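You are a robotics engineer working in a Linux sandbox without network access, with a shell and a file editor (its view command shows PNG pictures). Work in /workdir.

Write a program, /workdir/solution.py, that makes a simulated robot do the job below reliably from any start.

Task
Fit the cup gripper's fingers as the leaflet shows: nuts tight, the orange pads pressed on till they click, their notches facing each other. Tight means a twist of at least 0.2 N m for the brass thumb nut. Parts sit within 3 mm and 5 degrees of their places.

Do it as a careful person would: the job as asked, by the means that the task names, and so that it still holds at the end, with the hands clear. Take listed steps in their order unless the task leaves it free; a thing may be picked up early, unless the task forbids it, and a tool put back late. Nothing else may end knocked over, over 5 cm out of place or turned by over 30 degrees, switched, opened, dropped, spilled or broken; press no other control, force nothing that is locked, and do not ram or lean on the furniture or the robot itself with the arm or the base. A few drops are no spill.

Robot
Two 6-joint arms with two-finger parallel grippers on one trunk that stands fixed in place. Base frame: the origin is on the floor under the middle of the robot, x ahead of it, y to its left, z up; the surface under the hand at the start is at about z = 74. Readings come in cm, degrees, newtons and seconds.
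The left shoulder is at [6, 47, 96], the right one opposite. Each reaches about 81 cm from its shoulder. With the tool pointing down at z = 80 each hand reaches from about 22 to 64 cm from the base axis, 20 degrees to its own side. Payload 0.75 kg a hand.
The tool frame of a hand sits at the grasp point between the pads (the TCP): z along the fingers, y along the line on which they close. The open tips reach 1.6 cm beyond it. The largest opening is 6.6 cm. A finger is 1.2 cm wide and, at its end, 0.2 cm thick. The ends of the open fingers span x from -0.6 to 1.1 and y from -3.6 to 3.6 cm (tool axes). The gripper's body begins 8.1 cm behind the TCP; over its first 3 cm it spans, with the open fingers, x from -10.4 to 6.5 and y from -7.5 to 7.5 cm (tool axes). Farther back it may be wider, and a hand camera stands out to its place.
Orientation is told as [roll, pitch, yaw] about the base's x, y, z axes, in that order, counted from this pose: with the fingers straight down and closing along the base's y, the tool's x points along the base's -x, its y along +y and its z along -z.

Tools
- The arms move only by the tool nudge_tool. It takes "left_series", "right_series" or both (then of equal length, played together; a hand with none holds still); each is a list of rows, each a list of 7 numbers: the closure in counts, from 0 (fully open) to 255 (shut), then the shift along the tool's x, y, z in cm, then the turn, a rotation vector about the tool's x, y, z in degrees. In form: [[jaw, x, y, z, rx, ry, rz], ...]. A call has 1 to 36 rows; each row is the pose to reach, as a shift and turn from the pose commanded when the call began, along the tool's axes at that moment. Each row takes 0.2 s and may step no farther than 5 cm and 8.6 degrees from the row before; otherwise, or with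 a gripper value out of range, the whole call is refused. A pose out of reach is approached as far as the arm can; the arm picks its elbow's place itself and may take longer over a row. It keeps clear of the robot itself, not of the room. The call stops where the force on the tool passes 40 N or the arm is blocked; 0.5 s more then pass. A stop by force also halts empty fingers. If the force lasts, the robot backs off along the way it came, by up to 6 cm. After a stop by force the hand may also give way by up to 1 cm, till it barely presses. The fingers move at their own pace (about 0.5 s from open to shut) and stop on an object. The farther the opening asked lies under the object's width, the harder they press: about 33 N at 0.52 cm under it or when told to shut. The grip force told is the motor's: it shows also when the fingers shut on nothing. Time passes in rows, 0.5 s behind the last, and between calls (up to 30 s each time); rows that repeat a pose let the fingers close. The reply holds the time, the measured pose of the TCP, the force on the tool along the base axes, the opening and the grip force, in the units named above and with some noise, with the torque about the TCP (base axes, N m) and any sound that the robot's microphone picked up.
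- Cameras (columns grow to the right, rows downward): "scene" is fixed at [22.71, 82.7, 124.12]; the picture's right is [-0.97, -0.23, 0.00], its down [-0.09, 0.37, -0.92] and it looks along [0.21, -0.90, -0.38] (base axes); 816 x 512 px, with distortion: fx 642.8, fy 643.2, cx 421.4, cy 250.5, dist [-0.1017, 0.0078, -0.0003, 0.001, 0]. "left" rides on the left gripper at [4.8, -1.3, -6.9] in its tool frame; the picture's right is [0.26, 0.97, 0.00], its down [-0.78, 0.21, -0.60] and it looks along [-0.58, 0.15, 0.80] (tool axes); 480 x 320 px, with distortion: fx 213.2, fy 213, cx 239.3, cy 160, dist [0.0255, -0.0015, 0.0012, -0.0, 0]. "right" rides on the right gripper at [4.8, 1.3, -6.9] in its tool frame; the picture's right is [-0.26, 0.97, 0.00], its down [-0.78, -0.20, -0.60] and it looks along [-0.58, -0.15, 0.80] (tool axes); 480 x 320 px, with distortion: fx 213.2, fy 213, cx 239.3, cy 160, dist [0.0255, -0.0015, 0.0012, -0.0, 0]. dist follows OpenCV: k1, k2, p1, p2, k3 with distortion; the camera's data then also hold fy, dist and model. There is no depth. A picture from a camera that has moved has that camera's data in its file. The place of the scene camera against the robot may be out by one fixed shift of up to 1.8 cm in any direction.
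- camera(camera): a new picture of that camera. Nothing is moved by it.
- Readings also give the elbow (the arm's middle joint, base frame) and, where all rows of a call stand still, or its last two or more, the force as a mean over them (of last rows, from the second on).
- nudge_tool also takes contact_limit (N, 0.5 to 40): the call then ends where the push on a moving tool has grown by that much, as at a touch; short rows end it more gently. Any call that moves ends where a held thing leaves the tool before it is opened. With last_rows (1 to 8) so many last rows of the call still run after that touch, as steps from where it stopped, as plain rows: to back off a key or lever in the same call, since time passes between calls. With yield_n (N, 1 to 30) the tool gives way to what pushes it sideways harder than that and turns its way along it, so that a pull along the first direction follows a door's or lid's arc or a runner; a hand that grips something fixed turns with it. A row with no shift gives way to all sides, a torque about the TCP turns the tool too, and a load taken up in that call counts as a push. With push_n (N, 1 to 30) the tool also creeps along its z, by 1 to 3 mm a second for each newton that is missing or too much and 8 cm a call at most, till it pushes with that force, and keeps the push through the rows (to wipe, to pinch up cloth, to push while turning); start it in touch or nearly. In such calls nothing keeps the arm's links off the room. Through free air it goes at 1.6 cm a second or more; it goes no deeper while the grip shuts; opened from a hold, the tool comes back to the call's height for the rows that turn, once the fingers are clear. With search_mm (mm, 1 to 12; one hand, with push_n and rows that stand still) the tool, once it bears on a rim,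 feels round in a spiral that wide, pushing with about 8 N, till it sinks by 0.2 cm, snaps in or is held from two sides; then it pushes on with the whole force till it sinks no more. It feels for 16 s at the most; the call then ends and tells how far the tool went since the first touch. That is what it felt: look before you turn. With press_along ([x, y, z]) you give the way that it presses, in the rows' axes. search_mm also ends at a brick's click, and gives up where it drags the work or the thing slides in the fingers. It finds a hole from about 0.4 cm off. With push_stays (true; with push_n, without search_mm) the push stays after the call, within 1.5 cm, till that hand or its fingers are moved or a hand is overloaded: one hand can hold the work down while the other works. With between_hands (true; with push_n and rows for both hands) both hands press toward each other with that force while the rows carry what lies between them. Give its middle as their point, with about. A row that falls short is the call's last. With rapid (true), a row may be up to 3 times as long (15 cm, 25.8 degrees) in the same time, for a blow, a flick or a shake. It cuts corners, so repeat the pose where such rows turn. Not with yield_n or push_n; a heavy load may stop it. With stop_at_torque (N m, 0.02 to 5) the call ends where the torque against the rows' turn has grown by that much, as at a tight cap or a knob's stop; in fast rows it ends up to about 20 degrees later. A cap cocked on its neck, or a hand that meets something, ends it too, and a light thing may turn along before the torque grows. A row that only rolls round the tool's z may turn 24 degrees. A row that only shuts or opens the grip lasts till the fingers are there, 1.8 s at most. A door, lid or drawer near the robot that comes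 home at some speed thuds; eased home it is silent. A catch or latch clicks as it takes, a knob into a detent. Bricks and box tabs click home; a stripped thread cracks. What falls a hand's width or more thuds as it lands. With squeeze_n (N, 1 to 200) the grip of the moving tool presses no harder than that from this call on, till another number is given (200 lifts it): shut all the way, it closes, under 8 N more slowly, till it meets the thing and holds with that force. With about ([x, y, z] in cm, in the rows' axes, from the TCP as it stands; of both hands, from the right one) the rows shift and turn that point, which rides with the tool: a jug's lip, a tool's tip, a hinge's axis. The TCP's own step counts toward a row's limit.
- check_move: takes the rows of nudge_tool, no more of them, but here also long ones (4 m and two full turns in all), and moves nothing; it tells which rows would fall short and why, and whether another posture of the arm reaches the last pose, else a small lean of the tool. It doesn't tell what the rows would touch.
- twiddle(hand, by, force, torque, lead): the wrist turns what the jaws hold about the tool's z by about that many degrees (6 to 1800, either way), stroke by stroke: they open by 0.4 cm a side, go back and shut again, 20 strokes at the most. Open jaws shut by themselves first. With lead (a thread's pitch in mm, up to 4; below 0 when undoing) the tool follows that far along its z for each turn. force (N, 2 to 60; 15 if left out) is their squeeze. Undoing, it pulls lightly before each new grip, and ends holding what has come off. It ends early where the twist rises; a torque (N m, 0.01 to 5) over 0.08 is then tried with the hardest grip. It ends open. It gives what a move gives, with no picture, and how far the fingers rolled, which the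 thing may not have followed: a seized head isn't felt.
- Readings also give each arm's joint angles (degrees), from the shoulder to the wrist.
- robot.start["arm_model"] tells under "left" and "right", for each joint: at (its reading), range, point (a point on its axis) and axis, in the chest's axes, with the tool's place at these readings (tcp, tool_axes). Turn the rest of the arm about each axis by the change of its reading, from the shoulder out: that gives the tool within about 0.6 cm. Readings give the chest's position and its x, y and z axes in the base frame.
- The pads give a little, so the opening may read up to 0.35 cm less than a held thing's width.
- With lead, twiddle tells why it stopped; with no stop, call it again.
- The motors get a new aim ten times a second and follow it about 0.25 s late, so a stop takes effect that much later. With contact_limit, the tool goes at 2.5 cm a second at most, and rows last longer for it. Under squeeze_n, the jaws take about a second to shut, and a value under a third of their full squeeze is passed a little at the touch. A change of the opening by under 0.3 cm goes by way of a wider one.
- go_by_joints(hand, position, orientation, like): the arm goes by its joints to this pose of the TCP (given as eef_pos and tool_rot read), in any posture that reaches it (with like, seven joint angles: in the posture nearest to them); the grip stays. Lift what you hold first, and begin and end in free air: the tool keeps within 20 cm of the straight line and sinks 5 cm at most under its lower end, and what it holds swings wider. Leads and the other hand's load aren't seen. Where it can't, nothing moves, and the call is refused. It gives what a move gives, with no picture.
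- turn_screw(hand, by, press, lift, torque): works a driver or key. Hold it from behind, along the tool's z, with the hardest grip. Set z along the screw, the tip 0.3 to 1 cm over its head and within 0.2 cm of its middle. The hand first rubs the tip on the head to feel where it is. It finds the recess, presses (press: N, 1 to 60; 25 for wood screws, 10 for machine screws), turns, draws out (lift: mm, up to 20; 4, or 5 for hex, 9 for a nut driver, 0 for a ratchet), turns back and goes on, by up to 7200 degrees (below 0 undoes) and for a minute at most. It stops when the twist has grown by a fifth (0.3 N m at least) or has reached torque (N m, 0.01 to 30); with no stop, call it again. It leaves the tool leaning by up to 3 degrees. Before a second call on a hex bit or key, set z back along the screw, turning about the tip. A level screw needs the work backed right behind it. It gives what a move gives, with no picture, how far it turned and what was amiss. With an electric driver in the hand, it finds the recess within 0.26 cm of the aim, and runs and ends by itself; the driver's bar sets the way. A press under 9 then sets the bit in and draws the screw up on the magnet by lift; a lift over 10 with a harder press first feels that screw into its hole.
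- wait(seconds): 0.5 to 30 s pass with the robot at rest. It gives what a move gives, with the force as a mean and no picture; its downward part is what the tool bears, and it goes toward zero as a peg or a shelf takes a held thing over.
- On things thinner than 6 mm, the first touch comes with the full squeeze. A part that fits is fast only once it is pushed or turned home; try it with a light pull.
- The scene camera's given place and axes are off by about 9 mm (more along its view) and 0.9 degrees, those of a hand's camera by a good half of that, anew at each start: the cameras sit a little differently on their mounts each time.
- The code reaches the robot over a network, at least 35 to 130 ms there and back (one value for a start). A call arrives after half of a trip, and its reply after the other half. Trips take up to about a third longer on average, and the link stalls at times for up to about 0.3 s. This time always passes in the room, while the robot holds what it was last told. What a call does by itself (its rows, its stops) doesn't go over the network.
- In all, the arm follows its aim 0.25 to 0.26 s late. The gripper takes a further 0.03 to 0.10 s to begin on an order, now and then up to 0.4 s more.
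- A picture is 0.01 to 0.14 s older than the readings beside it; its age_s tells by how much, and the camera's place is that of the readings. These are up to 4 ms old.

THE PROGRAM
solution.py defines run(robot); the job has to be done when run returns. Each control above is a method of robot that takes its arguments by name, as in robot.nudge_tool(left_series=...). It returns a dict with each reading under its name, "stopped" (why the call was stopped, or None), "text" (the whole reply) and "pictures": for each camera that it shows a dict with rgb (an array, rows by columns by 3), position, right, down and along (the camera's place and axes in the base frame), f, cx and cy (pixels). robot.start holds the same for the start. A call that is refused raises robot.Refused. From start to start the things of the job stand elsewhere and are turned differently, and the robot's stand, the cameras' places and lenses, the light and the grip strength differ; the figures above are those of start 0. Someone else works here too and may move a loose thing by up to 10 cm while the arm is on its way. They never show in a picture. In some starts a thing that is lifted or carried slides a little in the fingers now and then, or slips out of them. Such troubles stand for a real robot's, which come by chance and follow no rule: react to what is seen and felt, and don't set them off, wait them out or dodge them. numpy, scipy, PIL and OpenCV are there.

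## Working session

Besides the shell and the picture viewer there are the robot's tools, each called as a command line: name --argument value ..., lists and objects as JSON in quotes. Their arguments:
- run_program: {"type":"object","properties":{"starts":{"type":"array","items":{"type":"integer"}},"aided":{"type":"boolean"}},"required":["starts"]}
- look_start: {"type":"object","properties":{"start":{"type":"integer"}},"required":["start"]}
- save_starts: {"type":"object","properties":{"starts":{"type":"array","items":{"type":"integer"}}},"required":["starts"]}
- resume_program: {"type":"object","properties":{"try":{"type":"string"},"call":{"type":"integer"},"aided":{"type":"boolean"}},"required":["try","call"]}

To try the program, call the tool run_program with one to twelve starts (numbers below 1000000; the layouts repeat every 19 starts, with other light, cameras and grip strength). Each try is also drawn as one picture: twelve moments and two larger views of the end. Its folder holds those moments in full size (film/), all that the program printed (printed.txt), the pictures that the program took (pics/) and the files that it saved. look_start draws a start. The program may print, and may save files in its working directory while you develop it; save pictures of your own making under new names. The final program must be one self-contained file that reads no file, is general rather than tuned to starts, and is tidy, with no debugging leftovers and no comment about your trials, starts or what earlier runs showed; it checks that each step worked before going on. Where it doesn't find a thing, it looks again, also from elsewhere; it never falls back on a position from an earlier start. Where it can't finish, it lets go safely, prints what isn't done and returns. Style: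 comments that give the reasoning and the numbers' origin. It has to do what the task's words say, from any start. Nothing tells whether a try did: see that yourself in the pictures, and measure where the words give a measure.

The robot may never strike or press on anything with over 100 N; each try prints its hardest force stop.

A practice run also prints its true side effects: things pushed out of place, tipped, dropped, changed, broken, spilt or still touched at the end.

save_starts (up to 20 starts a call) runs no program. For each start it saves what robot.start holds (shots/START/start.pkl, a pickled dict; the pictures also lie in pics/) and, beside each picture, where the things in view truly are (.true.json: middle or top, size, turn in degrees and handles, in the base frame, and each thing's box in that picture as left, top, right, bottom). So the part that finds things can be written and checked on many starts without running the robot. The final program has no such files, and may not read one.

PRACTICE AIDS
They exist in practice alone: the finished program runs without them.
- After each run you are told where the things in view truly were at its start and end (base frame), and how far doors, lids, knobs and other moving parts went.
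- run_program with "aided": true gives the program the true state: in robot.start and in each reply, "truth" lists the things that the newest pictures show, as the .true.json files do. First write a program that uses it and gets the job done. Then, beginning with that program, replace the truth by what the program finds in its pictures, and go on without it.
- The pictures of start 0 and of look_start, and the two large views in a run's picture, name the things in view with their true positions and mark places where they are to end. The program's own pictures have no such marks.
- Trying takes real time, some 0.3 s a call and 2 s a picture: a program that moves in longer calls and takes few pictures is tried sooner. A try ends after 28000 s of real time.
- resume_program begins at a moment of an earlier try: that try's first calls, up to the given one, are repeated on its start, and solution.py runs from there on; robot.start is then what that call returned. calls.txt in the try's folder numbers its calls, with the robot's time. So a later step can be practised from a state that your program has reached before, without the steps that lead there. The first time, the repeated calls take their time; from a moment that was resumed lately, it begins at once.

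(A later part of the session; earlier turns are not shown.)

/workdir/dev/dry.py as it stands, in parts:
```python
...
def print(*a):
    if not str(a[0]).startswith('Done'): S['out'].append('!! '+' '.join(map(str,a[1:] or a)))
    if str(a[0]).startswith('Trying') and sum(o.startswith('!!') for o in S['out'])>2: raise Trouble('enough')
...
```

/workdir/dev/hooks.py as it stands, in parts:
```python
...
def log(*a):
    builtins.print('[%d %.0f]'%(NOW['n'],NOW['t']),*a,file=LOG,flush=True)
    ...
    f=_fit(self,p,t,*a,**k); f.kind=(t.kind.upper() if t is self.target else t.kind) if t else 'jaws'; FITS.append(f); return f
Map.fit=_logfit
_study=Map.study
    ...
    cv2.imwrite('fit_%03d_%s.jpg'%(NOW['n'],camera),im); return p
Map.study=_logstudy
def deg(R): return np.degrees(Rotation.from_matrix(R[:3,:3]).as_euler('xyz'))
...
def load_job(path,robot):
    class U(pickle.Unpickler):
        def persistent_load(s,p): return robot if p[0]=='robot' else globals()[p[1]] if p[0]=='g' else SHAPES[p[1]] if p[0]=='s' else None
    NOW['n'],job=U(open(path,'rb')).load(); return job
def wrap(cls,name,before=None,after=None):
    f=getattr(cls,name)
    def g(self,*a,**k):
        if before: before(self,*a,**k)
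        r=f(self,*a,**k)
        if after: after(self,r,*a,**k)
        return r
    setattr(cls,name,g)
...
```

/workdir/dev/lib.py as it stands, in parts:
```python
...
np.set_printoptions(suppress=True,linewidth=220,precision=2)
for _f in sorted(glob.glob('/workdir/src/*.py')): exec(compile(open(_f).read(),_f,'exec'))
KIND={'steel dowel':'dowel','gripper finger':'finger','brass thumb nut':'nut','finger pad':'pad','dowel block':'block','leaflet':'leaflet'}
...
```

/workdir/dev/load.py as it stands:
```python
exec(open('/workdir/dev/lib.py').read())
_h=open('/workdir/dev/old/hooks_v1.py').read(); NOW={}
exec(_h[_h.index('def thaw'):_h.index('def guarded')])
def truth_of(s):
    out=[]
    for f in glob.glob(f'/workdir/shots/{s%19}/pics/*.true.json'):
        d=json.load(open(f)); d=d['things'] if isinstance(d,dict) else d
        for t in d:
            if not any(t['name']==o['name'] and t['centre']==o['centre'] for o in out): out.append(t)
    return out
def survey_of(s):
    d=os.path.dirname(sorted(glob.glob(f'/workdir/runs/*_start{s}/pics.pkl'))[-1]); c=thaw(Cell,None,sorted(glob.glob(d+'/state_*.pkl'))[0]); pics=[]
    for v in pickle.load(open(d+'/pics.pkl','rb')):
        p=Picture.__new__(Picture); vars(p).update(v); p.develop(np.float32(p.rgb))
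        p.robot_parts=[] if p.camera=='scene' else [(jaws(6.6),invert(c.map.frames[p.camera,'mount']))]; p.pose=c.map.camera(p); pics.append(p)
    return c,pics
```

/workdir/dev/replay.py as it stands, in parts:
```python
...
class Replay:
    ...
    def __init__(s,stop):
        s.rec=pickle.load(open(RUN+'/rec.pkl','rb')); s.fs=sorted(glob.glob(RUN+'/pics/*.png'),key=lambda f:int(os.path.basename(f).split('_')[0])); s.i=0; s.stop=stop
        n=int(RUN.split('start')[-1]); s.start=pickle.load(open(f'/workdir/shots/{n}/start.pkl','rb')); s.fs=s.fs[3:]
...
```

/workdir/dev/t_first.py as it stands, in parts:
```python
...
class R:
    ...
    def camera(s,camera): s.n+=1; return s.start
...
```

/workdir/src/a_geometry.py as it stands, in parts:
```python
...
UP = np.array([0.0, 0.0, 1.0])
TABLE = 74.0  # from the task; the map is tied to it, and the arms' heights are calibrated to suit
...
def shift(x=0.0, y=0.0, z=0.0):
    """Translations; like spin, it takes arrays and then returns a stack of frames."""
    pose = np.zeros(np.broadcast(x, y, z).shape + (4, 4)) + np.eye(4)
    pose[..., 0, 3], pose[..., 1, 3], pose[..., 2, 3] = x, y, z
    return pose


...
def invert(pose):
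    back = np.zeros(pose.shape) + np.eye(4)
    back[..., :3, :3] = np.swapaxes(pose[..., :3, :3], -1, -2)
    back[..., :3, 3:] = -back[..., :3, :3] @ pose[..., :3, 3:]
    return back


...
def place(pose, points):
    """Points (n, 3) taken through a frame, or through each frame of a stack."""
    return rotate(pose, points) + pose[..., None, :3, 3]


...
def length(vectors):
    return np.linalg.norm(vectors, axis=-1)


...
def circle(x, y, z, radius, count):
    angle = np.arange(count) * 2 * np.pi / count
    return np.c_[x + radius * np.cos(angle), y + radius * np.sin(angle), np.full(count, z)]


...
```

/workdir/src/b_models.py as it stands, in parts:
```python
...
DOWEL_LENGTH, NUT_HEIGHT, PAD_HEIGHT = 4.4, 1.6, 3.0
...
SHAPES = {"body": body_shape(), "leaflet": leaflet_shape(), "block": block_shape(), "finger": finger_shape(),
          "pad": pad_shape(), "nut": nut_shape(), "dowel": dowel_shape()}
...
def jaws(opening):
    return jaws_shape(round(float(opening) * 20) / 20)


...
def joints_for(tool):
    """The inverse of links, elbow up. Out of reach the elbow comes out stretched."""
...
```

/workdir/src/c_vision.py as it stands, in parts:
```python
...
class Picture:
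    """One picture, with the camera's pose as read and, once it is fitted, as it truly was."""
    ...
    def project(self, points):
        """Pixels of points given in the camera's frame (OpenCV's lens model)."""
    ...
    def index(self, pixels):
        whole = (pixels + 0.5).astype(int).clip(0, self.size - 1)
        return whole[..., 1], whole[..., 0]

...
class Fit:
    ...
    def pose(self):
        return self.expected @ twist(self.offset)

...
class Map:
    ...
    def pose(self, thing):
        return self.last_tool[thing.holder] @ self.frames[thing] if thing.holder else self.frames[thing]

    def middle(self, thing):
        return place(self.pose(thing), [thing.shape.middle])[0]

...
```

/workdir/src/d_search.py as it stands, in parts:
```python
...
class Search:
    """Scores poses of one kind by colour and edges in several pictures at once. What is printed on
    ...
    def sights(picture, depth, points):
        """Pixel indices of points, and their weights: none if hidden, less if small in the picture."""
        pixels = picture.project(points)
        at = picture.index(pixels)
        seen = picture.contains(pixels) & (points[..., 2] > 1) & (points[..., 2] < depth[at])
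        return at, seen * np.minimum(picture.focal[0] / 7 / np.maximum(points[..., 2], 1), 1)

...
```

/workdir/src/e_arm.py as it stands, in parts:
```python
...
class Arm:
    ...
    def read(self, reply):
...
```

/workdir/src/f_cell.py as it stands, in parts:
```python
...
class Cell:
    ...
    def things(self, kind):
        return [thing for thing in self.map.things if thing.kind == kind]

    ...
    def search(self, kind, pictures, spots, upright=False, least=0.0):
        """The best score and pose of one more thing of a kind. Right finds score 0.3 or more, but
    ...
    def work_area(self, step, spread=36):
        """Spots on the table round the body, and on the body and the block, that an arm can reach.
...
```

View /tmp/m.png

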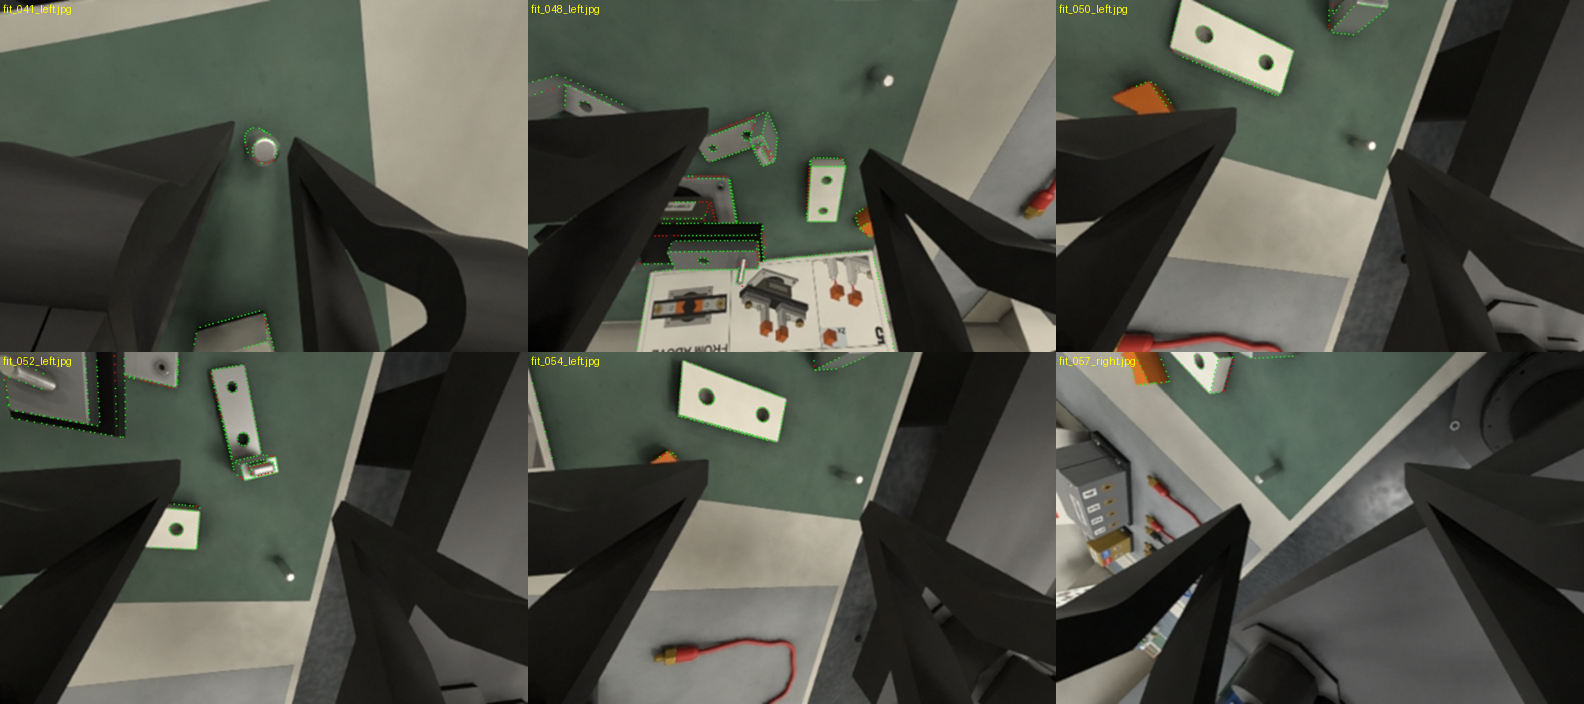

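```bash
cd /workdir; cat > /tmp/a.py <<'E'
exec(open('/workdir/dev/load.py').read())
for s in range(19):
    T=truth_of(s); print(s,[(t['centre'],t['tilt']) for t in T if 'steel' in t['name']],[t['centre'] for t in T if 'block' in t['name']])
E
python3 /tmp/a.py; cat dev/t_dow3.py | head -50; ls runs/*/search_*.pkl | wc -l; du -sh runs; df -h /workdir | tail -1
```

```text
0 [([56.5, 24.5, 76.2], 0), ([28.2, 16.4, 76.2], 0)] [[46.8, 19.5, 75.1]]
1 [([42.4, -2.5, 76.2], 0), ([32.6, 32.9, 76.2], 0)] [[41.8, 34.5, 75.1]]
2 [([36.4, -5.5, 76.2], 0), ([37.6, 6.4, 74.6], 90)] [[41.8, 19.5, 75.1]]
3 [([43.5, -15.0, 76.2], 0), ([59.6, 26.3, 76.2], 0)] [[46.8, 19.5, 75.1]]
4 [([26.7, 33.2, 76.2], 0), ([61.7, 24.0, 76.2], 0)] [[46.8, 29.5, 75.1]]
5 [([42.5, 0.7, 76.2], 0), ([41.9, 4.0, 76.2], 0)] [[51.8, 9.5, 75.1]]
6 [([41.2, 20.1, 76.2], 0), ([62.2, 30.9, 76.2], 0)] [[51.8, 24.5, 75.1]]
7 [([50.6, 14.7, 76.2], 0), ([40.3, 1.8, 76.2], 0)] [[51.8, 24.5, 75.1]]
8 [([42.3, -7.4, 76.2], 0), ([66.4, 24.1, 76.2], 0)] [[51.8, 24.5, 75.1]]
9 [([37.8, -11.3, 76.2], 0), ([37.0, 26.6, 76.2], 0)] [[46.8, 19.5, 75.1]]
10 [([45.6, 6.7, 76.2], 0), ([37.9, 18.0, 76.2], 0)] [[46.8, 14.5, 75.1]]
11 [([59.4, -6.8, 76.2], 0), ([28.5, 15.5, 76.2], 0)] [[46.8, 9.5, 75.1]]
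12 [([37.6, 4.0, 74.6], 90), ([35.5, 9.1, 76.2], 0)] [[41.8, 24.5, 75.1]]
13 [([54.0, 15.4, 76.2], 0), ([26.0, 7.0, 76.2], 0)] [[41.8, 19.5, 75.1]]
14 [([51.5, 19.9, 76.2], 0), ([34.2, -3.9, 76.2], 0)] [[51.8, 14.5, 75.1]]
15 [([30.8, 23.6, 76.2], 0), ([45.4, -5.1, 77.0], 0)] [[46.8, 19.5, 75.1]]
16 [([40.4, 24.4, 76.2], 0), ([41.1, 30.8, 76.2], 0)] [[51.8, 24.5, 75.1]]
17 [([38.7, 6.1, 76.2], 0), ([44.4, 28.2, 76.2], 0)] [[41.8, 14.5, 75.1]]
18 [([36.1, 12.3, 76.2], 0), ([46.5, -4.2, 76.2], 0)] [[51.8, 24.5, 75.1]]
exec(open('/workdir/dev/t_dump.py').read().split("if __name__")[0])
P=dict(thr=3.0,mode=0)
def nearest_edges(self, pixels, normals, reach, shiny):
    steps = np.arange(-reach - 1, reach + 1.01, 0.5)
    line = pixels[:, None] + steps[:, None] * normals[:, None]
    ks=P.get('ks',(-1,0,1))
    profile = sum(cv2.remap(self.image, np.float32(line + k * normals[:, None, ::-1] * (1, -1)), None,
                            cv2.INTER_LINEAR, borderMode=cv2.BORDER_REPLICATE) for k in ks) / len(ks)
    diff=profile[:, 2:] - profile[:, :-2]
    slope = length(diff*(P.get('b',.35),1,1)) / np.sqrt(3)
    before, here, after, steps = slope[:, :-2], slope[:, 1:-1], slope[:, 2:], steps[2:-2]
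    if P['mode']==0: strong=here>P['thr']
    elif P['mode']==1: strong=length(diff[:,1:-1])/np.sqrt(3)>P['thr']
    else: strong=length(diff[:,1:-1]/self.grain)>P['thr']
    peak = (here >= before) & (here > after) & strong
    best = np.arange(len(here)), (peak * np.sqrt(here) * np.exp(-0.5 * (steps / (0.6 * reach)) ** 2)).argmax(1)
    fine = 0.25 * (before - after)[best] / np.minimum((before - 2 * here + after)[best], -1e-6)
    return np.where(peak[best], steps[best[1]] + fine, np.nan), here[best]
Picture.nearest_edges=nearest_edges
V=[dict(mode=0,thr=3),dict(mode=0,thr=2),dict(mode=0,thr=1.3),dict(mode=1,thr=3),dict(mode=1,thr=2),dict(mode=2,thr=8),dict(mode=2,thr=5),dict(mode=2,thr=3.5),dict(mode=2,thr=5,b=.6),dict(mode=2,thr=3.5,ks=(-2,-1,0,1,2))]
R=[]; rnd=np.random.default_rng(0)
for run in sorted(glob.glob('/workdir/runs/019_*')):
    D=[d for d in pickle.load(open(run+'/dump.pkl','rb')) if d['kind']=='dowel']; g=[]
    for d in D:
        p,bl=setup(d); p.grain=1.48*np.median(abs(np.diff(cv2.blur(p.image,(1,3)),axis=1))[p.rgb.max(2)[:,1:]>60],axis=0); g.append(p.grain)
        a=rnd.uniform(0,7); null=invert(d['camera'])@shift(2.2*np.cos(a),2.2*np.sin(a))@d['camera']@d['expected']; row=[]
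        for v in V:
            P.clear(); P.update(v); fs=[Fit(p,SHAPES['dowel'],e,d['spread'],bl) for e in (d['expected'],null)]
            row.append([f.match if f.count>20 else np.nan for f in fs])
        R.append((bool(d['held']),row))
    print(run[-8:],len(D),np.mean(g,0))
for held in (0,1):
    M=np.array([r for h,r in R if h==held]); print('held',held,len(M))
    for i,v in enumerate(V): print(v,'true',np.nanpercentile(M[:,i,0],[2,10,50]),'null',np.nanpercentile(M[:,i,1],[50,90,98]))
264
6.6G	runs
/dev/vda        252G  8.3G   73G  11% /
```

```bash
cd /workdir; cat > /tmp/a.py <<'E'
import glob,pickle,collections,numpy as np
c=collections.Counter()
for f in sorted(glob.glob('runs/*/search_*.pkl')):
    d=pickle.load(open(f,'rb')); c[f.split('/')[1][:3],d['kind']]+=1
    if d['kind']=='dowel':
        known=[M[:3,3].round(0)[:2].tolist() for k,M in d['others'] if k=='dowel']
        print(f[5:-4],len(d['pics']),len(d['spots']),'known',known,'truth',[(x['centre'],x['tilt']) for x in d.get('truth') or []])
print(c)
E
python3 /tmp/a.py | cut -c1-190; ls runs/*/pics.pkl | wc -l; ls runs/031_start1000/ runs/031_start1000/pics | head -30; cat dev/t_over.py | head -30
```

```text
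026_start20/search_066 8 2460 known [[33.0, 33.0]] truth [([50.5, 2.0, 74.6], 90), ([32.6, 32.9, 76.2], 0)]
026_start20/search_073 3 453 known [[33.0, 33.0]] truth [([50.5, 2.0, 74.6], 90), ([32.6, 32.9, 76.2], 0)]
026_start22/search_099 6 2464 known [[50.0, 4.0]] truth [([61.4, -4.7, 74.6], 90), ([50.3, 4.2, 84.6], 0)]
026_start22/search_102 1 436 known [[50.0, 4.0]] truth [([61.4, -4.7, 74.6], 90), ([50.3, 4.2, 84.6], 0)]
026_start25/search_064 7 2352 known [[62.0, 31.0]] truth [([53.2, 146.8, 0.6], 90), ([62.2, 30.9, 76.2], 0)]
026_start25/search_070 3 442 known [[62.0, 31.0]] truth [([53.2, 146.8, 0.6], 90), ([62.2, 30.9, 76.2], 0)]
026_start25/search_089 7 2152 known [[62.0, 31.0]] truth [([53.2, 146.8, 0.6], 90), ([62.2, 30.9, 76.2], 0)]
026_start25/search_093 2 454 known [[62.0, 31.0]] truth [([53.2, 146.8, 0.6], 90), ([62.2, 30.9, 76.2], 0)]
026_start28/search_060 6 2096 known [[39.0, -11.0]] truth [([37.7, -11.3, 76.2], 0), ([56.8, -5.0, 74.6], 90)]
026_start28/search_068 4 454 known [[39.0, -11.0]] truth [([37.7, -11.3, 76.2], 0), ([56.8, -5.0, 74.6], 90)]
026_start32/search_536 4 1582 known [[46.0, 4.0]] truth [([52.8, 8.2, 74.6], 90), ([26.0, 7.0, 76.2], 0)]
026_start32/search_544 4 368 known [[46.0, 4.0]] truth [([52.8, 8.2, 74.6], 90), ([26.0, 7.0, 76.2], 0)]
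026_start32/search_562 4 1392 known [[46.0, 4.0]] truth [([52.8, 8.2, 74.6], 90), ([26.0, 7.0, 76.2], 0)]
026_start32/search_570 4 454 known [[46.0, 4.0]] truth [([52.8, 8.2, 74.6], 90), ([26.0, 7.0, 76.2], 0)]
026_start32/search_581 4 1233 known [[46.0, 4.0]] truth [([52.8, 8.2, 74.6], 90), ([26.0, 7.0, 76.2], 0)]
026_start32/search_590 4 405 known [[46.0, 4.0]] truth [([52.8, 8.2, 74.6], 90), ([26.0, 7.0, 76.2], 0)]
026_start32/search_629 15 16717 known [[46.0, 4.0]] truth [([52.8, 8.2, 74.6], 90), ([26.0, 7.0, 76.2], 0)]
026_start32/search_638 4 317 known [[46.0, 4.0]] truth [([52.8, 8.2, 74.6], 90), ([26.0, 7.0, 76.2], 0)]
026_start32/search_655 15 16578 known [[46.0, 4.0]] truth [([52.8, 8.2, 74.6], 90), ([26.0, 7.0, 76.2], 0)]
026_start32/search_665 4 453 known [[46.0, 4.0]] truth [([52.8, 8.2, 74.6], 90), ([26.0, 7.0, 76.2], 0)]
026_start35/search_063 6 2467 known [[40.0, 25.0]] truth [([40.4, 24.4, 76.2], 0), ([11.9, 3.8, 14.6], 90)]
026_start35/search_070 3 452 known [[40.0, 25.0]] truth [([40.4, 24.4, 76.2], 0), ([11.9, 3.8, 14.6], 90)]
026_start37/search_054 5 2465 known [[36.0, 12.0]] truth [([36.1, 12.3, 76.2], 0), ([49.7, -6.6, 74.6], 90)]
026_start37/search_064 4 453 known [[36.0, 12.0]] truth [([36.1, 12.3, 76.2], 0), ([49.7, -6.6, 74.6], 90)]
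027_start43/search_061 6 2344 known [[43.0, 1.0]] truth [([42.5, 0.7, 76.2], 0), ([42.0, 4.2, 76.2], 0)]
027_start43/search_069 4 453 known [[43.0, 1.0]] truth [([42.5, 0.7, 76.2], 0), ([42.0, 4.2, 76.2], 0)]
030_start68/search_070 4 1481 known [[29.0, 16.0]] truth [([28.9, -5.1, 74.6], 90), ([28.5, 15.5, 76.2], 0)]
030_start68/search_079 4 378 known [[29.0, 16.0]] truth [([28.9, -5.1, 74.6], 90), ([28.5, 15.5, 76.2], 0)]
033_start83/search_059 11 14798 known [[40.0, 2.0]] truth [([50.6, 14.7, 76.2], 0), ([40.3, 1.8, 76.2], 0)]
033_start83/search_070 4 455 known [[40.0, 2.0]] truth [([50.6, 14.7, 76.2], 0), ([40.3, 1.8, 76.2], 0)]
033_start83/search_153 6 2450 known [[50.0, 16.0]] truth [([50.6, 14.7, 76.2], 0), ([48.3, -0.9, 76.2], 0)]
033_start83/search_163 4 449 known [[50.0, 16.0]] truth [([50.6, 14.7, 76.2], 0), ([48.3, -0.9, 76.2], 0)]
033_start84/search_065 6 2465 known [[67.0, 24.0]] truth [([45.9, -4.0, 74.6], 90), ([66.4, 24.1, 76.2], 0)]
033_start84/search_074 4 447 known [[67.0, 24.0]] truth [([45.9, -4.0, 74.6], 90), ([66.4, 24.1, 76.2], 0)]
033_start86/search_059 4 2465 known [[46.0, 7.0]] truth [([45.2, 5.3, 74.6], 90), ([57.7, 4.5, 74.6], 90)]
033_start86/search_066 3 454 known [[46.0, 7.0]] truth [([45.2, 5.3, 74.6], 90), ([57.7, 4.5, 74.6], 90)]
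033_start86/search_096 6 2468 known [[45.0, 3.0]] truth [([45.2, 5.3, 74.6], 90), ([57.7, 4.5, 74.6], 90)]
033_start86/search_099 1 413 known [[45.0, 3.0]] truth [([45.2, 5.3, 74.6], 90), ([57.7, 4.5, 74.6], 90)]
033_start87/search_063 5 2461 known [[59.0, -7.0]] truth [([59.4, -6.8, 76.2], 0), ([49.2, 19.1, 74.6], 90)]
033_start87/search_071 5 2270 known [[60.0, -7.0]] truth [([59.4, -6.8, 76.2], 0), ([49.2, 19.1, 74.6], 90)]
033_start87/search_081 5 2068 known [[60.0, -7.0]] truth [([59.4, -6.8, 76.2], 0), ([49.2, 19.1, 74.6], 90)]
033_start87/search_089 4 454 known [[60.0, -7.0]] truth [([59.4, -6.8, 76.2], 0), ([49.2, 19.1, 74.6], 90)]
033_start87/search_111 15 14697 known [[60.0, -7.0]] truth [([59.4, -6.8, 76.2], 0), ([49.2, 19.1, 74.6], 90)]
033_start87/search_122 4 454 known [[60.0, -7.0]] truth [([59.4, -6.8, 76.2], 0), ([49.2, 19.1, 74.6], 90)]
033_start87/search_140 15 14496 known [[60.0, -7.0]] truth [([59.4, -6.8, 76.2], 0), ([49.2, 19.1, 74.6], 90)]
033_start87/search_149 4 454 known [[60.0, -7.0]] truth [([59.4, -6.8, 76.2], 0), ([49.2, 19.1, 74.6], 90)]
033_start87/search_214 6 2468 known [[50.0, -6.0]] truth [([50.3, -5.8, 84.6], 0), ([49.2, 19.1, 74.6], 90)]
033_start87/search_222 3 456 known [[50.0, -6.0]] truth [([50.3, -5.8, 84.6], 0), ([49.2, 19.1, 74.6], 90)]
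033_start87/search_239 6 2269 known [[50.0, -6.0]] truth [([50.3, -5.8, 84.6], 0), ([49.2, 19.1, 74.6], 90)]
033_start87/search_250 4 454 known [[50.0, -6.0]] truth [([50.3, -5.8, 84.6], 0), ([49.2, 19.1, 74.6], 90)]
033_start88/search_099 5 2460 known [[45.0, -3.0]] truth [([45.3, -3.2, 84.6], 0), ([49.2, 10.1, 75.4], 90)]
033_start88/search_107 3 454 known [[45.0, -3.0]] truth [([45.3, -3.2, 84.6], 0), ([49.2, 10.1, 75.4], 90)]
033_start89/search_060 5 2353 known [[26.0, 7.0]] truth [([50.6, 15.2, 74.6], 90), ([26.0, 7.0, 76.2], 0)]
033_start89/search_066 2 452 known [[26.0, 7.0]] truth [([50.6, 15.2, 74.6], 90), ([26.0, 7.0, 76.2], 0)]
033_start90/search_069 6 2314 known [[35.0, -4.0]] truth [([49.8, 10.4, 74.6], 90), ([34.2, -3.9, 76.2], 0)]
033_start90/search_075 3 453 known [[35.0, -4.0]] truth [([49.8, 10.4, 74.6], 90), ([34.2, -3.9, 76.2], 0)]
033_start91/search_057 5 1797 known [[46.0, -5.0]] truth [([30.9, 23.7, 76.2], 0), ([45.4, -5.1, 77.0], 0)]
033_start91/search_081 15 15023 known [[46.0, -5.0]] truth [([30.9, 23.7, 76.2], 0), ([45.4, -5.1, 77.0], 0)]
033_start91/search_090 4 454 known [[46.0, -5.0]] truth [([30.9, 23.7, 76.2], 0), ([45.4, -5.1, 77.0], 0)]
033_start91/search_106 15 14823 known [[46.0, -5.0]] truth [([30.9, 23.7, 76.2], 0), ([45.4, -5.1, 77.0], 0)]
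033_start91/search_109 15 14621 known [[46.0, -5.0]] truth [([30.9, 23.7, 76.2], 0), ([45.4, -5.1, 77.0], 0)]
033_start91/search_117 4 456 known [[46.0, -5.0]] truth [([30.9, 23.7, 76.2], 0), ([45.4, -5.1, 77.0], 0)]
033_start91/search_167 7 2463 known [] truth [([30.9, 23.7, 76.2], 0), ([42.6, -4.8, 74.6], 90)]
033_start91/search_174 3 453 known [] truth [([30.9, 23.7, 76.2], 0), ([42.6, -4.8, 74.6], 90)]
033_start91/search_189 5 2466 known [[41.0, -5.0]] truth [([30.9, 23.7, 76.2], 0), ([42.6, -4.8, 74.6], 90)]
033_start91/search_198 4 446 known [[41.0, -5.0]] truth [([30.9, 23.7, 76.2], 0), ([42.6, -4.8, 74.6], 90)]
033_start91/search_215 5 2267 known [[41.0, -5.0]] truth [([30.9, 23.7, 76.2], 0), ([42.6, -4.8, 74.6], 90)]
033_start91/search_221 3 454 known [[41.0, -5.0]] truth [([30.9, 23.7, 76.2], 0), ([42.6, -4.8, 74.6], 90)]
033_start91/search_234 5 2070 known [[41.0, -4.0]] truth [([30.9, 23.7, 76.2], 0), ([42.6, -4.8, 74.6], 90)]
033_start91/search_242 3 451 known [[41.0, -4.0]] truth [([30.9, 23.7, 76.2], 0), ([42.6, -4.8, 74.6], 90)]
033_start91/search_263 15 14920 known [[41.0, -4.0]] truth [([30.9, 23.7, 76.2], 0), ([42.6, -4.8, 74.6], 90)]
033_start91/search_272 15 14720 known [[41.0, -4.0]] truth [([30.9, 23.7, 76.2], 0), ([42.6, -4.8, 74.6], 90)]
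033_start91/search_278 3 454 known [[41.0, -4.0]] truth [([30.9, 23.7, 76.2], 0), ([42.6, -4.8, 74.6], 90)]
033_start91/search_318 6 2465 known [[47.0, -2.0]] truth [([30.9, 23.7, 76.2], 0), ([40.8, -6.8, 74.6], 90)]
033_start91/search_328 4 454 known [[47.0, -2.0]] truth [([30.9, 23.7, 76.2], 0), ([40.8, -6.8, 74.6], 90)]
Counter({('033', 'nut'): 66, ('033', 'dowel'): 47, ('026', 'dowel'): 24, ('026', 'finger'): 23, ('026', 'nut'): 20, ('033', 'pad'): 19, ('033', 'finger'): 15, ('026', 'pad'): 14, ('033', 'bl
22
runs/031_start1000/:
calls.txt
film
film.png
pics
printed.txt
solution.py

runs/031_start1000/pics:
000_left.json
000_left.png
000_right.json
000_right.png
000_scene.json
000_scene.png
004_left.json
004_left.png
007_left.json
007_left.png
010_left.json
010_left.png
012_left.json
012_left.png
014_left.json
014_left.png
017_left.json
017_left.png
019_left.json
019_left.png
022_left.json
import sys,glob,re,pickle,numpy as np
rows=[]
for d in sorted(sum([glob.glob('/workdir/runs/%s_*'%a) for a in sys.argv[1:]],[])):
    try: R=pickle.load(open(d+'/rec.pkl','rb'))
    except Exception: continue
    y0=None; st=[]
    for l in open(d+'/log.txt'):
        m=re.search(r'= inserted nut.*TRUE \[[^]]*\] (\S+)',l)
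        if m: y0=float(m[1]); st=[]
        m=re.search(r'= swing \w+ lean (\d+)',l)
        if m: lean=int(m[1])
        m=re.search(r'^\[(\d+).*stroke ([\d.]+) (True|False) (\d+) deg \[\(([\d.]+), (-?[\d.]+)\)',l)
        if m and y0 is not None and (m[2]!='0.15' or m[3]=='True'):
            n=int(m[1]); G=max(o[h+'_grasp_force'] for _,k,o in R[n-5:n] for h in('left','right') if h+'_grasp_force' in o)
            st.append('%s%.0f'%({'0.15':'s','0.4':'','0.2':'t'}[m[2]]+('!' if m[3]=='True' and m[2]=='0.4' else ''),-((float(m[6])-y0+180)%360-180)))
        if '= tightened' in l and st: rows.append((G,d.split('_')[-1][5:],lean,' '.join(st))); y0=None
for r in sorted(rows): print('%.0fN s%s L%d %s'%r,end=' | ')
```

```bash
cd /workdir; cat > dev/t_up0.py <<'E'
# dataset of first surveys: pictures with calibrated poses, known things, true dowels
import re
src=''.join(open(f).read() for f in sorted(__import__('glob').glob('/workdir/src/*.py')))
exec(src); import os,glob,json
h=open('/workdir/dev/hooks.py').read(); os.chdir('/tmp'); exec(h[:h.index('def wrap')].replace("Map.fit=_logfit","").replace("Map.study=_logstudy",""))
print=builtins.print
from PIL import Image
out=[]
for d in sorted(glob.glob('/workdir/runs/03[023]_*')+glob.glob('/workdir/runs/02[6-9]_*')):
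    st=sorted(glob.glob(d+'/state_*.pkl'))
    if not st: continue
    L=open(d+'/log.txt').read(); m=re.search(r'\[(\d+) \d+\]   search block',L)
    if not m: continue
    try: j=load_job(st[0],None)
    except Exception as e: print(d,'ERR',e); continue
    n=int(m[1]); pics=[]
    for f in sorted(glob.glob(d+'/pics/*.png')):
        k,cam=os.path.basename(f)[:-4].split('_')
        if int(k)>n or (int(k)==0)!=(cam=='scene'): continue
        data=json.load(open(f[:-4]+'.json')); data['rgb']=np.array(Image.open(f).convert('RGB')); p=Picture(cam,data); mp=j.map
        if cam!='scene': p.joints=joints_for(invert(mp.shoulders[cam])@p.read@invert(mp.mounts[cam]))
        pics.append((cam,data,mp.camera(p),6.6,None if cam=='scene' else invert(mp.frames[cam,'mount'])))
    spots=j.cell.work_area(.5); spots=spots[spots[:,2]<TABLE+1]
    dw=[(j.map.middle(t),j.map.pose(t)[2,2]) for t in j.cell.things('dowel')]
    sc=re.findall(r'\[(\d+) \d+\]   search dowel ([\d.]+)',L)[:2]
    print(d[-14:],len(pics),[(a.round(1).tolist(),round(b,1)) for a,b in dw],sc)
    pickle.dump(dict(kind='dowel',pics=pics,spots=spots,others=[(t.kind,j.map.pose(t)) for t in j.map.things if t.kind!='dowel'],dowels=dw,name=os.path.basename(d)),open('/tmp/sv_%s.pkl'%os.path.basename(d),'wb'))
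E
python3 dev/t_up0.py 2>&1 | cut -c1-170
```

```text
ns/026_start20 11 [([33.4, 32.9, 76.2], np.float64(1.0)), ([43.3, -2.4, 76.2], np.float64(1.0))] [('29', '0.19'), ('29', '0.18')]
ns/026_start22 11 [([59.7, 26.6, 76.2], np.float64(1.0)), ([43.7, -14.7, 76.2], np.float64(1.0))] [('28', '0.26'), ('28', '0.18')]
ns/026_start24 12 [([42.3, 4.5, 76.2], np.float64(1.0)), ([43.1, 1.2, 76.2], np.float64(1.0))] [('30', '0.23'), ('30', '0.17')]
ns/026_start25 12 [([62.1, 31.0, 76.2], np.float64(1.0)), ([41.0, 20.2, 76.2], np.float64(1.0))] [('30', '0.19'), ('30', '0.18')]
ns/026_start28 10 [([37.7, 26.8, 76.2], np.float64(1.0)), ([38.6, -11.1, 76.2], np.float64(1.0))] [('29', '0.27'), ('29', '0.18')]
ns/026_start32 11 [([54.9, 15.6, 76.2], np.float64(1.0)), ([19.0, -24.5, 76.2], np.float64(1.0))] [('29', '0.22'), ('29', '0.14')]
ns/026_start35 12 [([40.9, 31.2, 76.2], np.float64(1.0)), ([40.4, 24.9, 76.2], np.float64(1.0))] [('30', '0.19'), ('30', '0.13')]
ns/026_start37 11 [([46.4, -4.1, 76.2], np.float64(1.0)), ([35.8, 12.5, 76.2], np.float64(1.0))] [('28', '0.26'), ('28', '0.22')]
ns/027_start43 11 [([42.3, 4.1, 76.2], np.float64(1.0)), ([43.0, 0.8, 76.2], np.float64(1.0))] [('28', '0.35'), ('31', '0.26')]
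ns/027_start48 11 [([38.2, 18.2, 76.2], np.float64(1.0)), ([45.6, 7.0, 76.2], np.float64(1.0))] [('28', '0.22'), ('31', '0.19')]
ns/027_start54 11 [([41.2, 30.8, 76.2], np.float64(1.0)), ([40.5, 24.3, 76.2], np.float64(1.0))] [('28', '0.16'), ('31', '0.19')]
ns/027_start55 11 [([43.9, 28.4, 76.2], np.float64(1.0)), ([38.2, 6.2, 76.2], np.float64(1.0))] [('28', '0.29'), ('31', '0.19')]
ns/028_start39 11 [([33.7, 33.2, 76.2], np.float64(1.0)), ([43.4, -2.2, 76.2], np.float64(1.0))] [('28', '0.26'), ('31', '0.14')]
ns/028_start41 11 [([59.7, 26.6, 76.2], np.float64(1.0)), ([43.7, -14.7, 76.2], np.float64(1.0))] [('28', '0.29'), ('31', '0.26')]
ns/028_start44 11 [([62.2, 30.4, 76.2], np.float64(1.0)), ([41.0, 19.9, 76.2], np.float64(1.0))] [('28', '0.26'), ('31', '0.22')]
ns/028_start47 11 [([37.6, 26.4, 76.2], np.float64(1.0)), ([38.2, -11.6, 76.2], np.float64(1.0))] [('28', '0.31'), ('31', '0.24')]
ns/028_start50 11 [([37.5, 3.7, 74.6], np.float64(0.0)), ([35.4, 9.1, 76.2], np.float64(1.0))] [('28', '0.33'), ('31', '0.18')]
ns/028_start51 11 [([54.7, 15.0, 76.2], np.float64(1.0)), ([26.6, 6.6, 76.2], np.float64(1.0))] [('28', '0.20'), ('31', '0.19')]
ns/028_start52 10 [([52.0, 19.6, 76.2], np.float64(1.0)), ([34.7, -4.0, 76.2], np.float64(1.0))] [('28', '0.31'), ('31', '0.19')]
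ns/028_start56 11 [([35.9, 12.5, 76.2], np.float64(1.0)), ([46.4, -4.0, 76.2], np.float64(1.0))] [('28', '0.26'), ('31', '0.27')]
ns/029_start41 11 [([59.6, 26.6, 76.2], np.float64(1.0)), ([43.6, -14.7, 76.2], np.float64(1.0))] [('28', '0.29'), ('31', '0.26')]
ns/029_start47 11 [([37.7, 26.4, 76.2], np.float64(1.0)), ([38.2, -11.5, 76.2], np.float64(1.0))] [('28', '0.27'), ('31', '0.26')]
ns/029_start51 11 [([54.7, 14.9, 76.2], np.float64(1.0)), ([26.6, 6.5, 76.2], np.float64(1.0))] [('28', '0.19'), ('31', '0.19')]
ns/030_start57 11 [([28.3, 16.4, 76.2], np.float64(1.0)), ([56.6, 24.4, 76.2], np.float64(1.0))] [('28', '0.24'), ('31', '0.24')]
ns/030_start59 11 [([37.7, 6.5, 74.6], np.float64(-0.0)), ([36.5, -5.5, 76.2], np.float64(1.0))] [('28', '0.35'), ('32', '0.21')]
ns/030_start60 12 [([60.0, 26.6, 76.2], np.float64(1.0)), ([43.9, -14.8, 76.2], np.float64(1.0))] [('30', '0.27'), ('33', '0.19')]
ns/030_start61 10 [([26.9, 33.5, 76.2], np.float64(1.0)), ([61.9, 24.3, 76.2], np.float64(1.0))] [('28', '0.26'), ('31', '0.18')]
ns/030_start64 11 [([39.9, 2.5, 76.2], np.float64(1.0)), ([50.1, 15.5, 76.2], np.float64(1.0))] [('28', '0.22'), ('31', '0.15')]
ns/030_start65 12 [([66.8, 24.8, 76.2], np.float64(1.0)), ([42.7, -7.0, 76.2], np.float64(1.0))] [('30', '0.19'), ('33', '0.19')]
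ns/030_start67 11 [([38.0, 18.0, 76.2], np.float64(1.0)), ([45.7, 6.7, 76.2], np.float64(1.0))] [('28', '0.26'), ('32', '0.19')]
ns/030_start68 11 [([28.7, 15.5, 76.2], np.float64(1.0)), ([59.7, -6.8, 76.2], np.float64(1.0))] [('28', '0.31'), ('31', '0.24')]
ns/030_start72 11 [([45.7, -5.0, 76.8], np.float64(1.0)), ([31.1, 23.8, 76.2], np.float64(1.0))] [('29', '0.25'), ('31', '0.24')]
ns/030_start73 11 [([41.2, 30.6, 76.2], np.float64(1.0)), ([40.5, 24.2, 76.2], np.float64(1.0))] [('28', '0.22'), ('31', '0.18')]
/032_start1008 11 [([33.4, 32.9, 76.2], np.float64(1.0)), ([43.4, -2.4, 76.2], np.float64(1.0))] [('29', '0.22'), ('32', '0.15')]
ns/032_start74 11 [([43.9, 28.4, 76.2], np.float64(1.0)), ([38.3, 6.2, 76.2], np.float64(1.0))] [('28', '0.25'), ('31', '0.19')]
ns/032_start75 11 [([35.8, 12.7, 76.2], np.float64(1.0)), ([46.2, -4.0, 76.2], np.float64(1.0))] [('28', '0.24'), ('31', '0.23')]
ns/032_start76 12 [([56.5, 24.8, 76.2], np.float64(1.0)), ([28.2, 16.8, 76.2], np.float64(1.0))] [('30', '0.20'), ('33', '0.23')]
ns/032_start77 9 [([33.3, 33.2, 76.2], np.float64(1.0)), ([43.0, -2.6, 76.2], np.float64(1.0))] [('25', '0.21'), ('28', '0.14')]
ns/032_start78 10 [([37.6, 6.4, 74.6], np.float64(0.0)), ([36.5, -5.6, 76.2], np.float64(1.0))] [('30', '0.31'), ('33', '0.21')]
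ns/032_start79 11 [([59.8, 26.9, 76.2], np.float64(1.0)), ([43.9, -14.5, 76.2], np.float64(1.0))] [('28', '0.29'), ('31', '0.19')]
ns/032_start80 11 [([26.9, 33.5, 76.2], np.float64(1.0)), ([61.9, 24.4, 76.2], np.float64(1.0))] [('28', '0.24'), ('31', '0.19')]
ns/032_start81 11 [([42.3, 4.2, 76.2], np.float64(1.0)), ([42.9, 0.9, 76.2], np.float64(1.0))] [('28', '0.27'), ('31', '0.23')]
ns/032_start82 9 [([41.0, 19.8, 76.2], np.float64(1.0)), ([62.0, 30.5, 76.2], np.float64(1.0))] [('24', '0.23'), ('27', '0.23')]
ns/033_start83 11 [([40.0, 2.3, 76.2], np.float64(1.0))] [('29', '0.24'), ('32', '0.21')]
ns/033_start84 11 [([67.1, 24.1, 76.2], np.float64(1.0)), ([42.8, -7.5, 76.2], np.float64(1.0))] [('28', '0.17'), ('31', '0.18')]
ns/033_start85 11 [([37.7, 26.8, 76.2], np.float64(1.0)), ([38.3, -11.3, 76.2], np.float64(1.0))] [('28', '0.26'), ('31', '0.23')]
ns/033_start86 11 [([37.8, 18.4, 76.2], np.float64(1.0)), ([45.6, 7.1, 76.2], np.float64(1.0))] [('29', '0.14'), ('32', '0.13')]
ns/033_start87 11 [([28.5, 15.5, 76.2], np.float64(1.0)), ([59.5, -6.8, 76.2], np.float64(1.0))] [('28', '0.26'), ('31', '0.22')]
ns/033_start88 11 [([37.4, 3.8, 74.6], np.float64(0.0)), ([35.5, 8.9, 76.2], np.float64(1.0))] [('29', '0.34'), ('32', '0.22')]
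ns/033_start89 11 [([54.5, 14.8, 76.2], np.float64(1.0)), ([26.6, 6.7, 76.2], np.float64(1.0))] [('28', '0.17'), ('31', '0.15')]
ns/033_start90 12 [([52.3, 19.6, 76.2], np.float64(1.0)), ([34.9, -4.2, 76.2], np.float64(1.0))] [('31', '0.27'), ('34', '0.21')]
ns/033_start91 11 [([45.6, -4.7, 76.8], np.float64(1.0)), ([31.1, 24.0, 76.2], np.float64(1.0))] [('29', '0.23'), ('31', '0.20')]
```

```bash
cd /workdir; cat > dev/t_up1.py <<'E'
exec(open('/workdir/dev/lib.py').read())
def load(f):
    d=pickle.load(open(f,'rb')); pics=[]
    for cam,raw,pose,op,mp in d['pics']:
        p=Picture(cam,raw); p.pose=pose; p.rgb=np.array(raw['rgb']); p.robot_parts=[] if cam=='scene' else [(jaws(op),mp)]; pics.append(p)
    return d,pics,[(SHAPES[k],M) for k,M in d['others']]
if __name__=='__main__' and sys.argv[0].endswith('t_up1.py'):
    rows=[]
    for f in sorted(glob.glob('/tmp/sv_03*.pkl'))[::2]:
        d,pics,known=load(f); S=Search('dowel',pics,known); row=[]
        for mid,up in d['dowels']:
            r=[]
            for p,back,depth,tint in S.views:
                pt=place(back,[mid+2.2*UP]); at,seen=S.sights(p,depth,pt)
                if seen[0]>0 and up>.9:
                    u,v=p.project(pt)[0]; c=cv2.getRectSubPix(np.uint8(p.rgb),(36,36),(float(u),float(v))); r.append(cv2.resize(c,None,fx=3,fy=3,interpolation=cv2.INTER_CUBIC)[...,::-1])
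            r=(r+[np.zeros((108,108,3),np.uint8)]*7)[:7]; row+=r
        rows.append(np.hstack((row+[np.zeros((108,108,3),np.uint8)]*14)[:14]))
    cv2.imwrite('/tmp/m.png',np.vstack(rows[:12]))
E
python3 dev/t_up1.py
```

```text
(no output)
```

View /tmp/m.png

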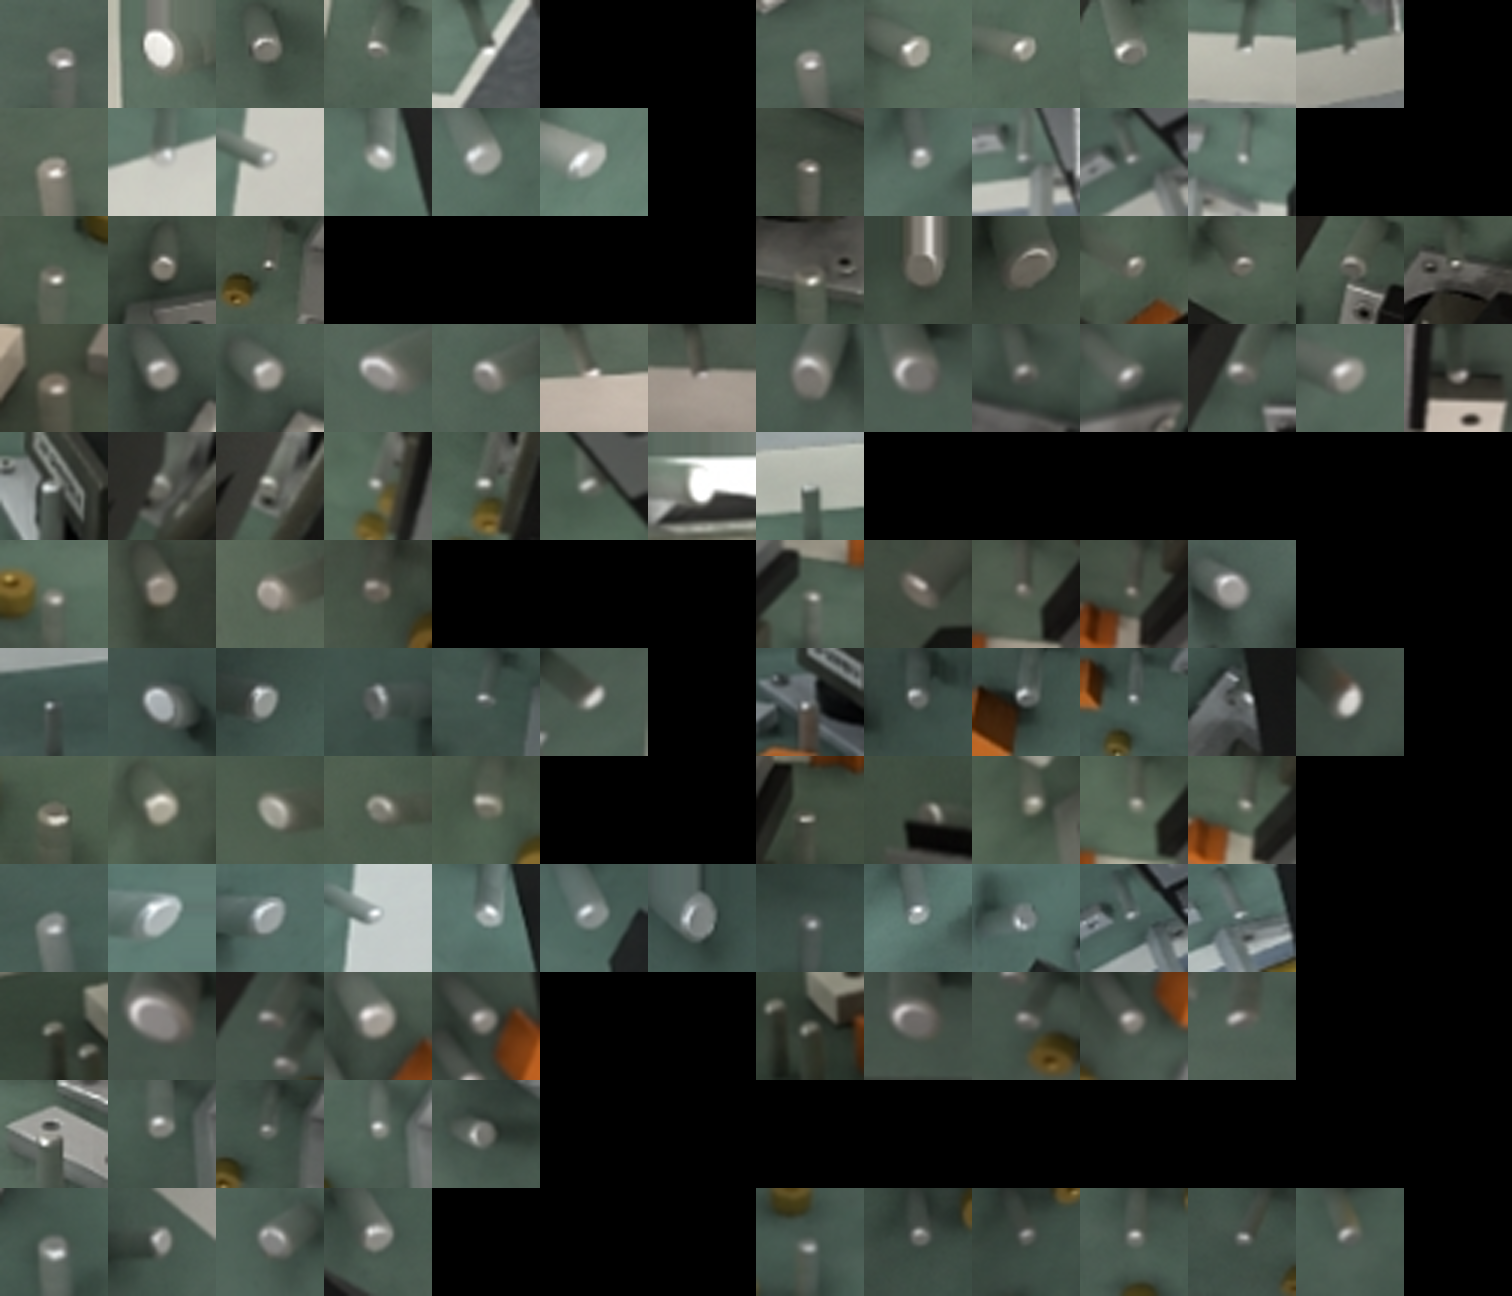

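```bash
cd /workdir; cat > dev/t_up2.py <<'E'
exec(open('/workdir/dev/t_up1.py').read().split("if __name__")[0])
def gleam(S,poses,r0=.3,r1=1.1,half=20,k=1,w0=.5,log=False):
    tops=place(poses,[(0,0,DOWEL_LENGTH-.1)])[:,0]; off=np.vstack([[0,0,0],circle(0,0,0,r0,6),circle(0,0,0,r1,12)])
    total,weight=0,w0
    for p,back,depth,tint in S.views:
        at,seen=S.sights(p,depth,place(back,tops)[:,None]+off); g=p.image[...,0][at]; w=seen[:,:7].mean(1)
        rise=np.maximum(g[:,:7].max(1)-np.sort(g[:,7:],1)[:,-k],0)
        total,weight=total+w*rise/(rise+half)*(tint[at][:,:7].any(1) if log else 1),weight+w
    return total/weight
def cases():
    for f in sorted(glob.glob('/tmp/sv_*.pkl')):
        d,pics,known=load(f); true=[m for m,u in d['dowels'] if u>.9 and m[0]>20]; lying=[m for m,u in d['dowels'] if u<=.9]
        if '033_start83' in f: true.append(np.array([50.3,15.2,76.2]))
        if '026_start32' in f: true.append(np.array([26.8,7.2,76.2]))
        yield f[8:-4],d,pics,known,true,lying
    for f in sorted(glob.glob('/workdir/runs/*/search_*.pkl')):
        d=pickle.load(open(f,'rb'))
        if d['kind']!='dowel' or len(d['spots'])<1000: continue
        d,pics,known=load(f); kn=[place(M,[(0,0,2.2)])[0] for k,M in d['others'] if k=='dowel']
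        free=[x for x in d['truth'] or [] if all(length(np.subtract(x['centre'],k))>1.5 for k in kn) and length((d['spots']-x['centre'])[:,:2]).min()<1]
        yield f[14:-4],d,pics,known,[np.array(x['centre']) for x in free if x['tilt']<20],[np.array(x['centre']) for x in free if x['tilt']>=20]
V=[dict(),dict(k=2),dict(k=3),dict(r1=.9,k=2),dict(r1=1.4,k=2),dict(k=2,half=40),dict(k=2,half=10),dict(k=2,w0=1),dict(k=2,log=True)]
if __name__=='__main__' and sys.argv[0].endswith('t_up2.py'):
  R=[]
  for i,(name,d,pics,known,true,lying) in enumerate(cases()):
    if i%2!=int(sys.argv[1]): continue
    S=Search('dowel',pics,known); P=shift(*d['spots'].T); fr=S.free(P); row=[]
    dist=np.array([length((d['spots']-t)[:,:2]) for t in true+lying]+[np.full(len(P),99)])
    far=(dist>np.array([1.6]*len(true)+[3]*len(lying)+[1])[:,None]).all(0)
    for v in V:
        g=gleam(S,P,**v)*fr; row.append(([g[dd<1.3].max() for dd in dist[:len(true)]],g[far].max(),d['spots'][far][g[far].argmax()]))
    R.append((name,row)); print(name,np.round(row[1][0],2),'%.2f'%row[1][1],row[1][2].round(1),flush=True)
  pickle.dump(R,open('/tmp/up%s.pkl'%sys.argv[1],'wb'))
E
(python3 dev/t_up2.py 0 > /tmp/u0.txt 2>&1 & python3 dev/t_up2.py 1 > /tmp/u1.txt 2>&1; wait); sort /tmp/u0.txt /tmp/u1.txt | paste - - | column -t -s$'\t' | cut -c1-170
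cat > /tmp/a.py <<'E'
import pickle,numpy as np
R=pickle.load(open('/tmp/up0.pkl','rb'))+pickle.load(open('/tmp/up1.pkl','rb'))
for i in range(len(R[0][1])):
    t=np.concatenate([r[i][0] for n,r in R]); f=np.array([r[i][1] for n,r in R]); ratio=np.concatenate([np.array(r[i][0])/r[i][1] for n,r in R])
    print(i,'true',np.percentile(t,[0,3,10,50]).round(2),'false',np.percentile(f,[50,90,97,100]).round(2),'ratio',np.percentile(ratio,[0,3,10,50]).round(2),(ratio<1).sum(),len(ratio))
E
python3 /tmp/a.py
```

```text
0 true [0.01 0.41 0.61 0.77] false [0.38 0.48 0.53 0.59] ratio [0.02 1.18 1.41 1.99] 2 111
1 true [0.08 0.44 0.65 0.78] false [0.48 0.58 0.62 0.66] ratio [0.18 0.96 1.3  1.53] 6 111
2 true [0.12 0.48 0.67 0.79] false [0.58 0.67 0.71 0.74] ratio [0.2  0.9  1.12 1.34] 6 111
3 true [0.08 0.44 0.65 0.78] false [0.44 0.54 0.58 0.62] ratio [0.18 1.06 1.37 1.72] 2 111
4 true [0.04 0.39 0.65 0.78] false [0.5  0.61 0.65 0.7 ] ratio [0.09 0.83 1.2  1.44] 6 111
5 true [0.05 0.37 0.54 0.69] false [0.38 0.47 0.52 0.53] ratio [0.13 1.02 1.4  1.74] 3 111
6 true [0.15 0.51 0.72 0.83] false [0.56 0.68 0.71 0.76] ratio [0.26 0.9  1.21 1.42] 6 111
7 true [0.06 0.37 0.59 0.71] false [0.41 0.5  0.55 0.6 ] ratio [0.14 0.95 1.32 1.6 ] 6 111
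8 true [0.08 0.44 0.65 0.78] false [0.48 0.58 0.62 0.66] ratio [0.18 0.96 1.3  1.53] 6 111bash: column: command not found
```

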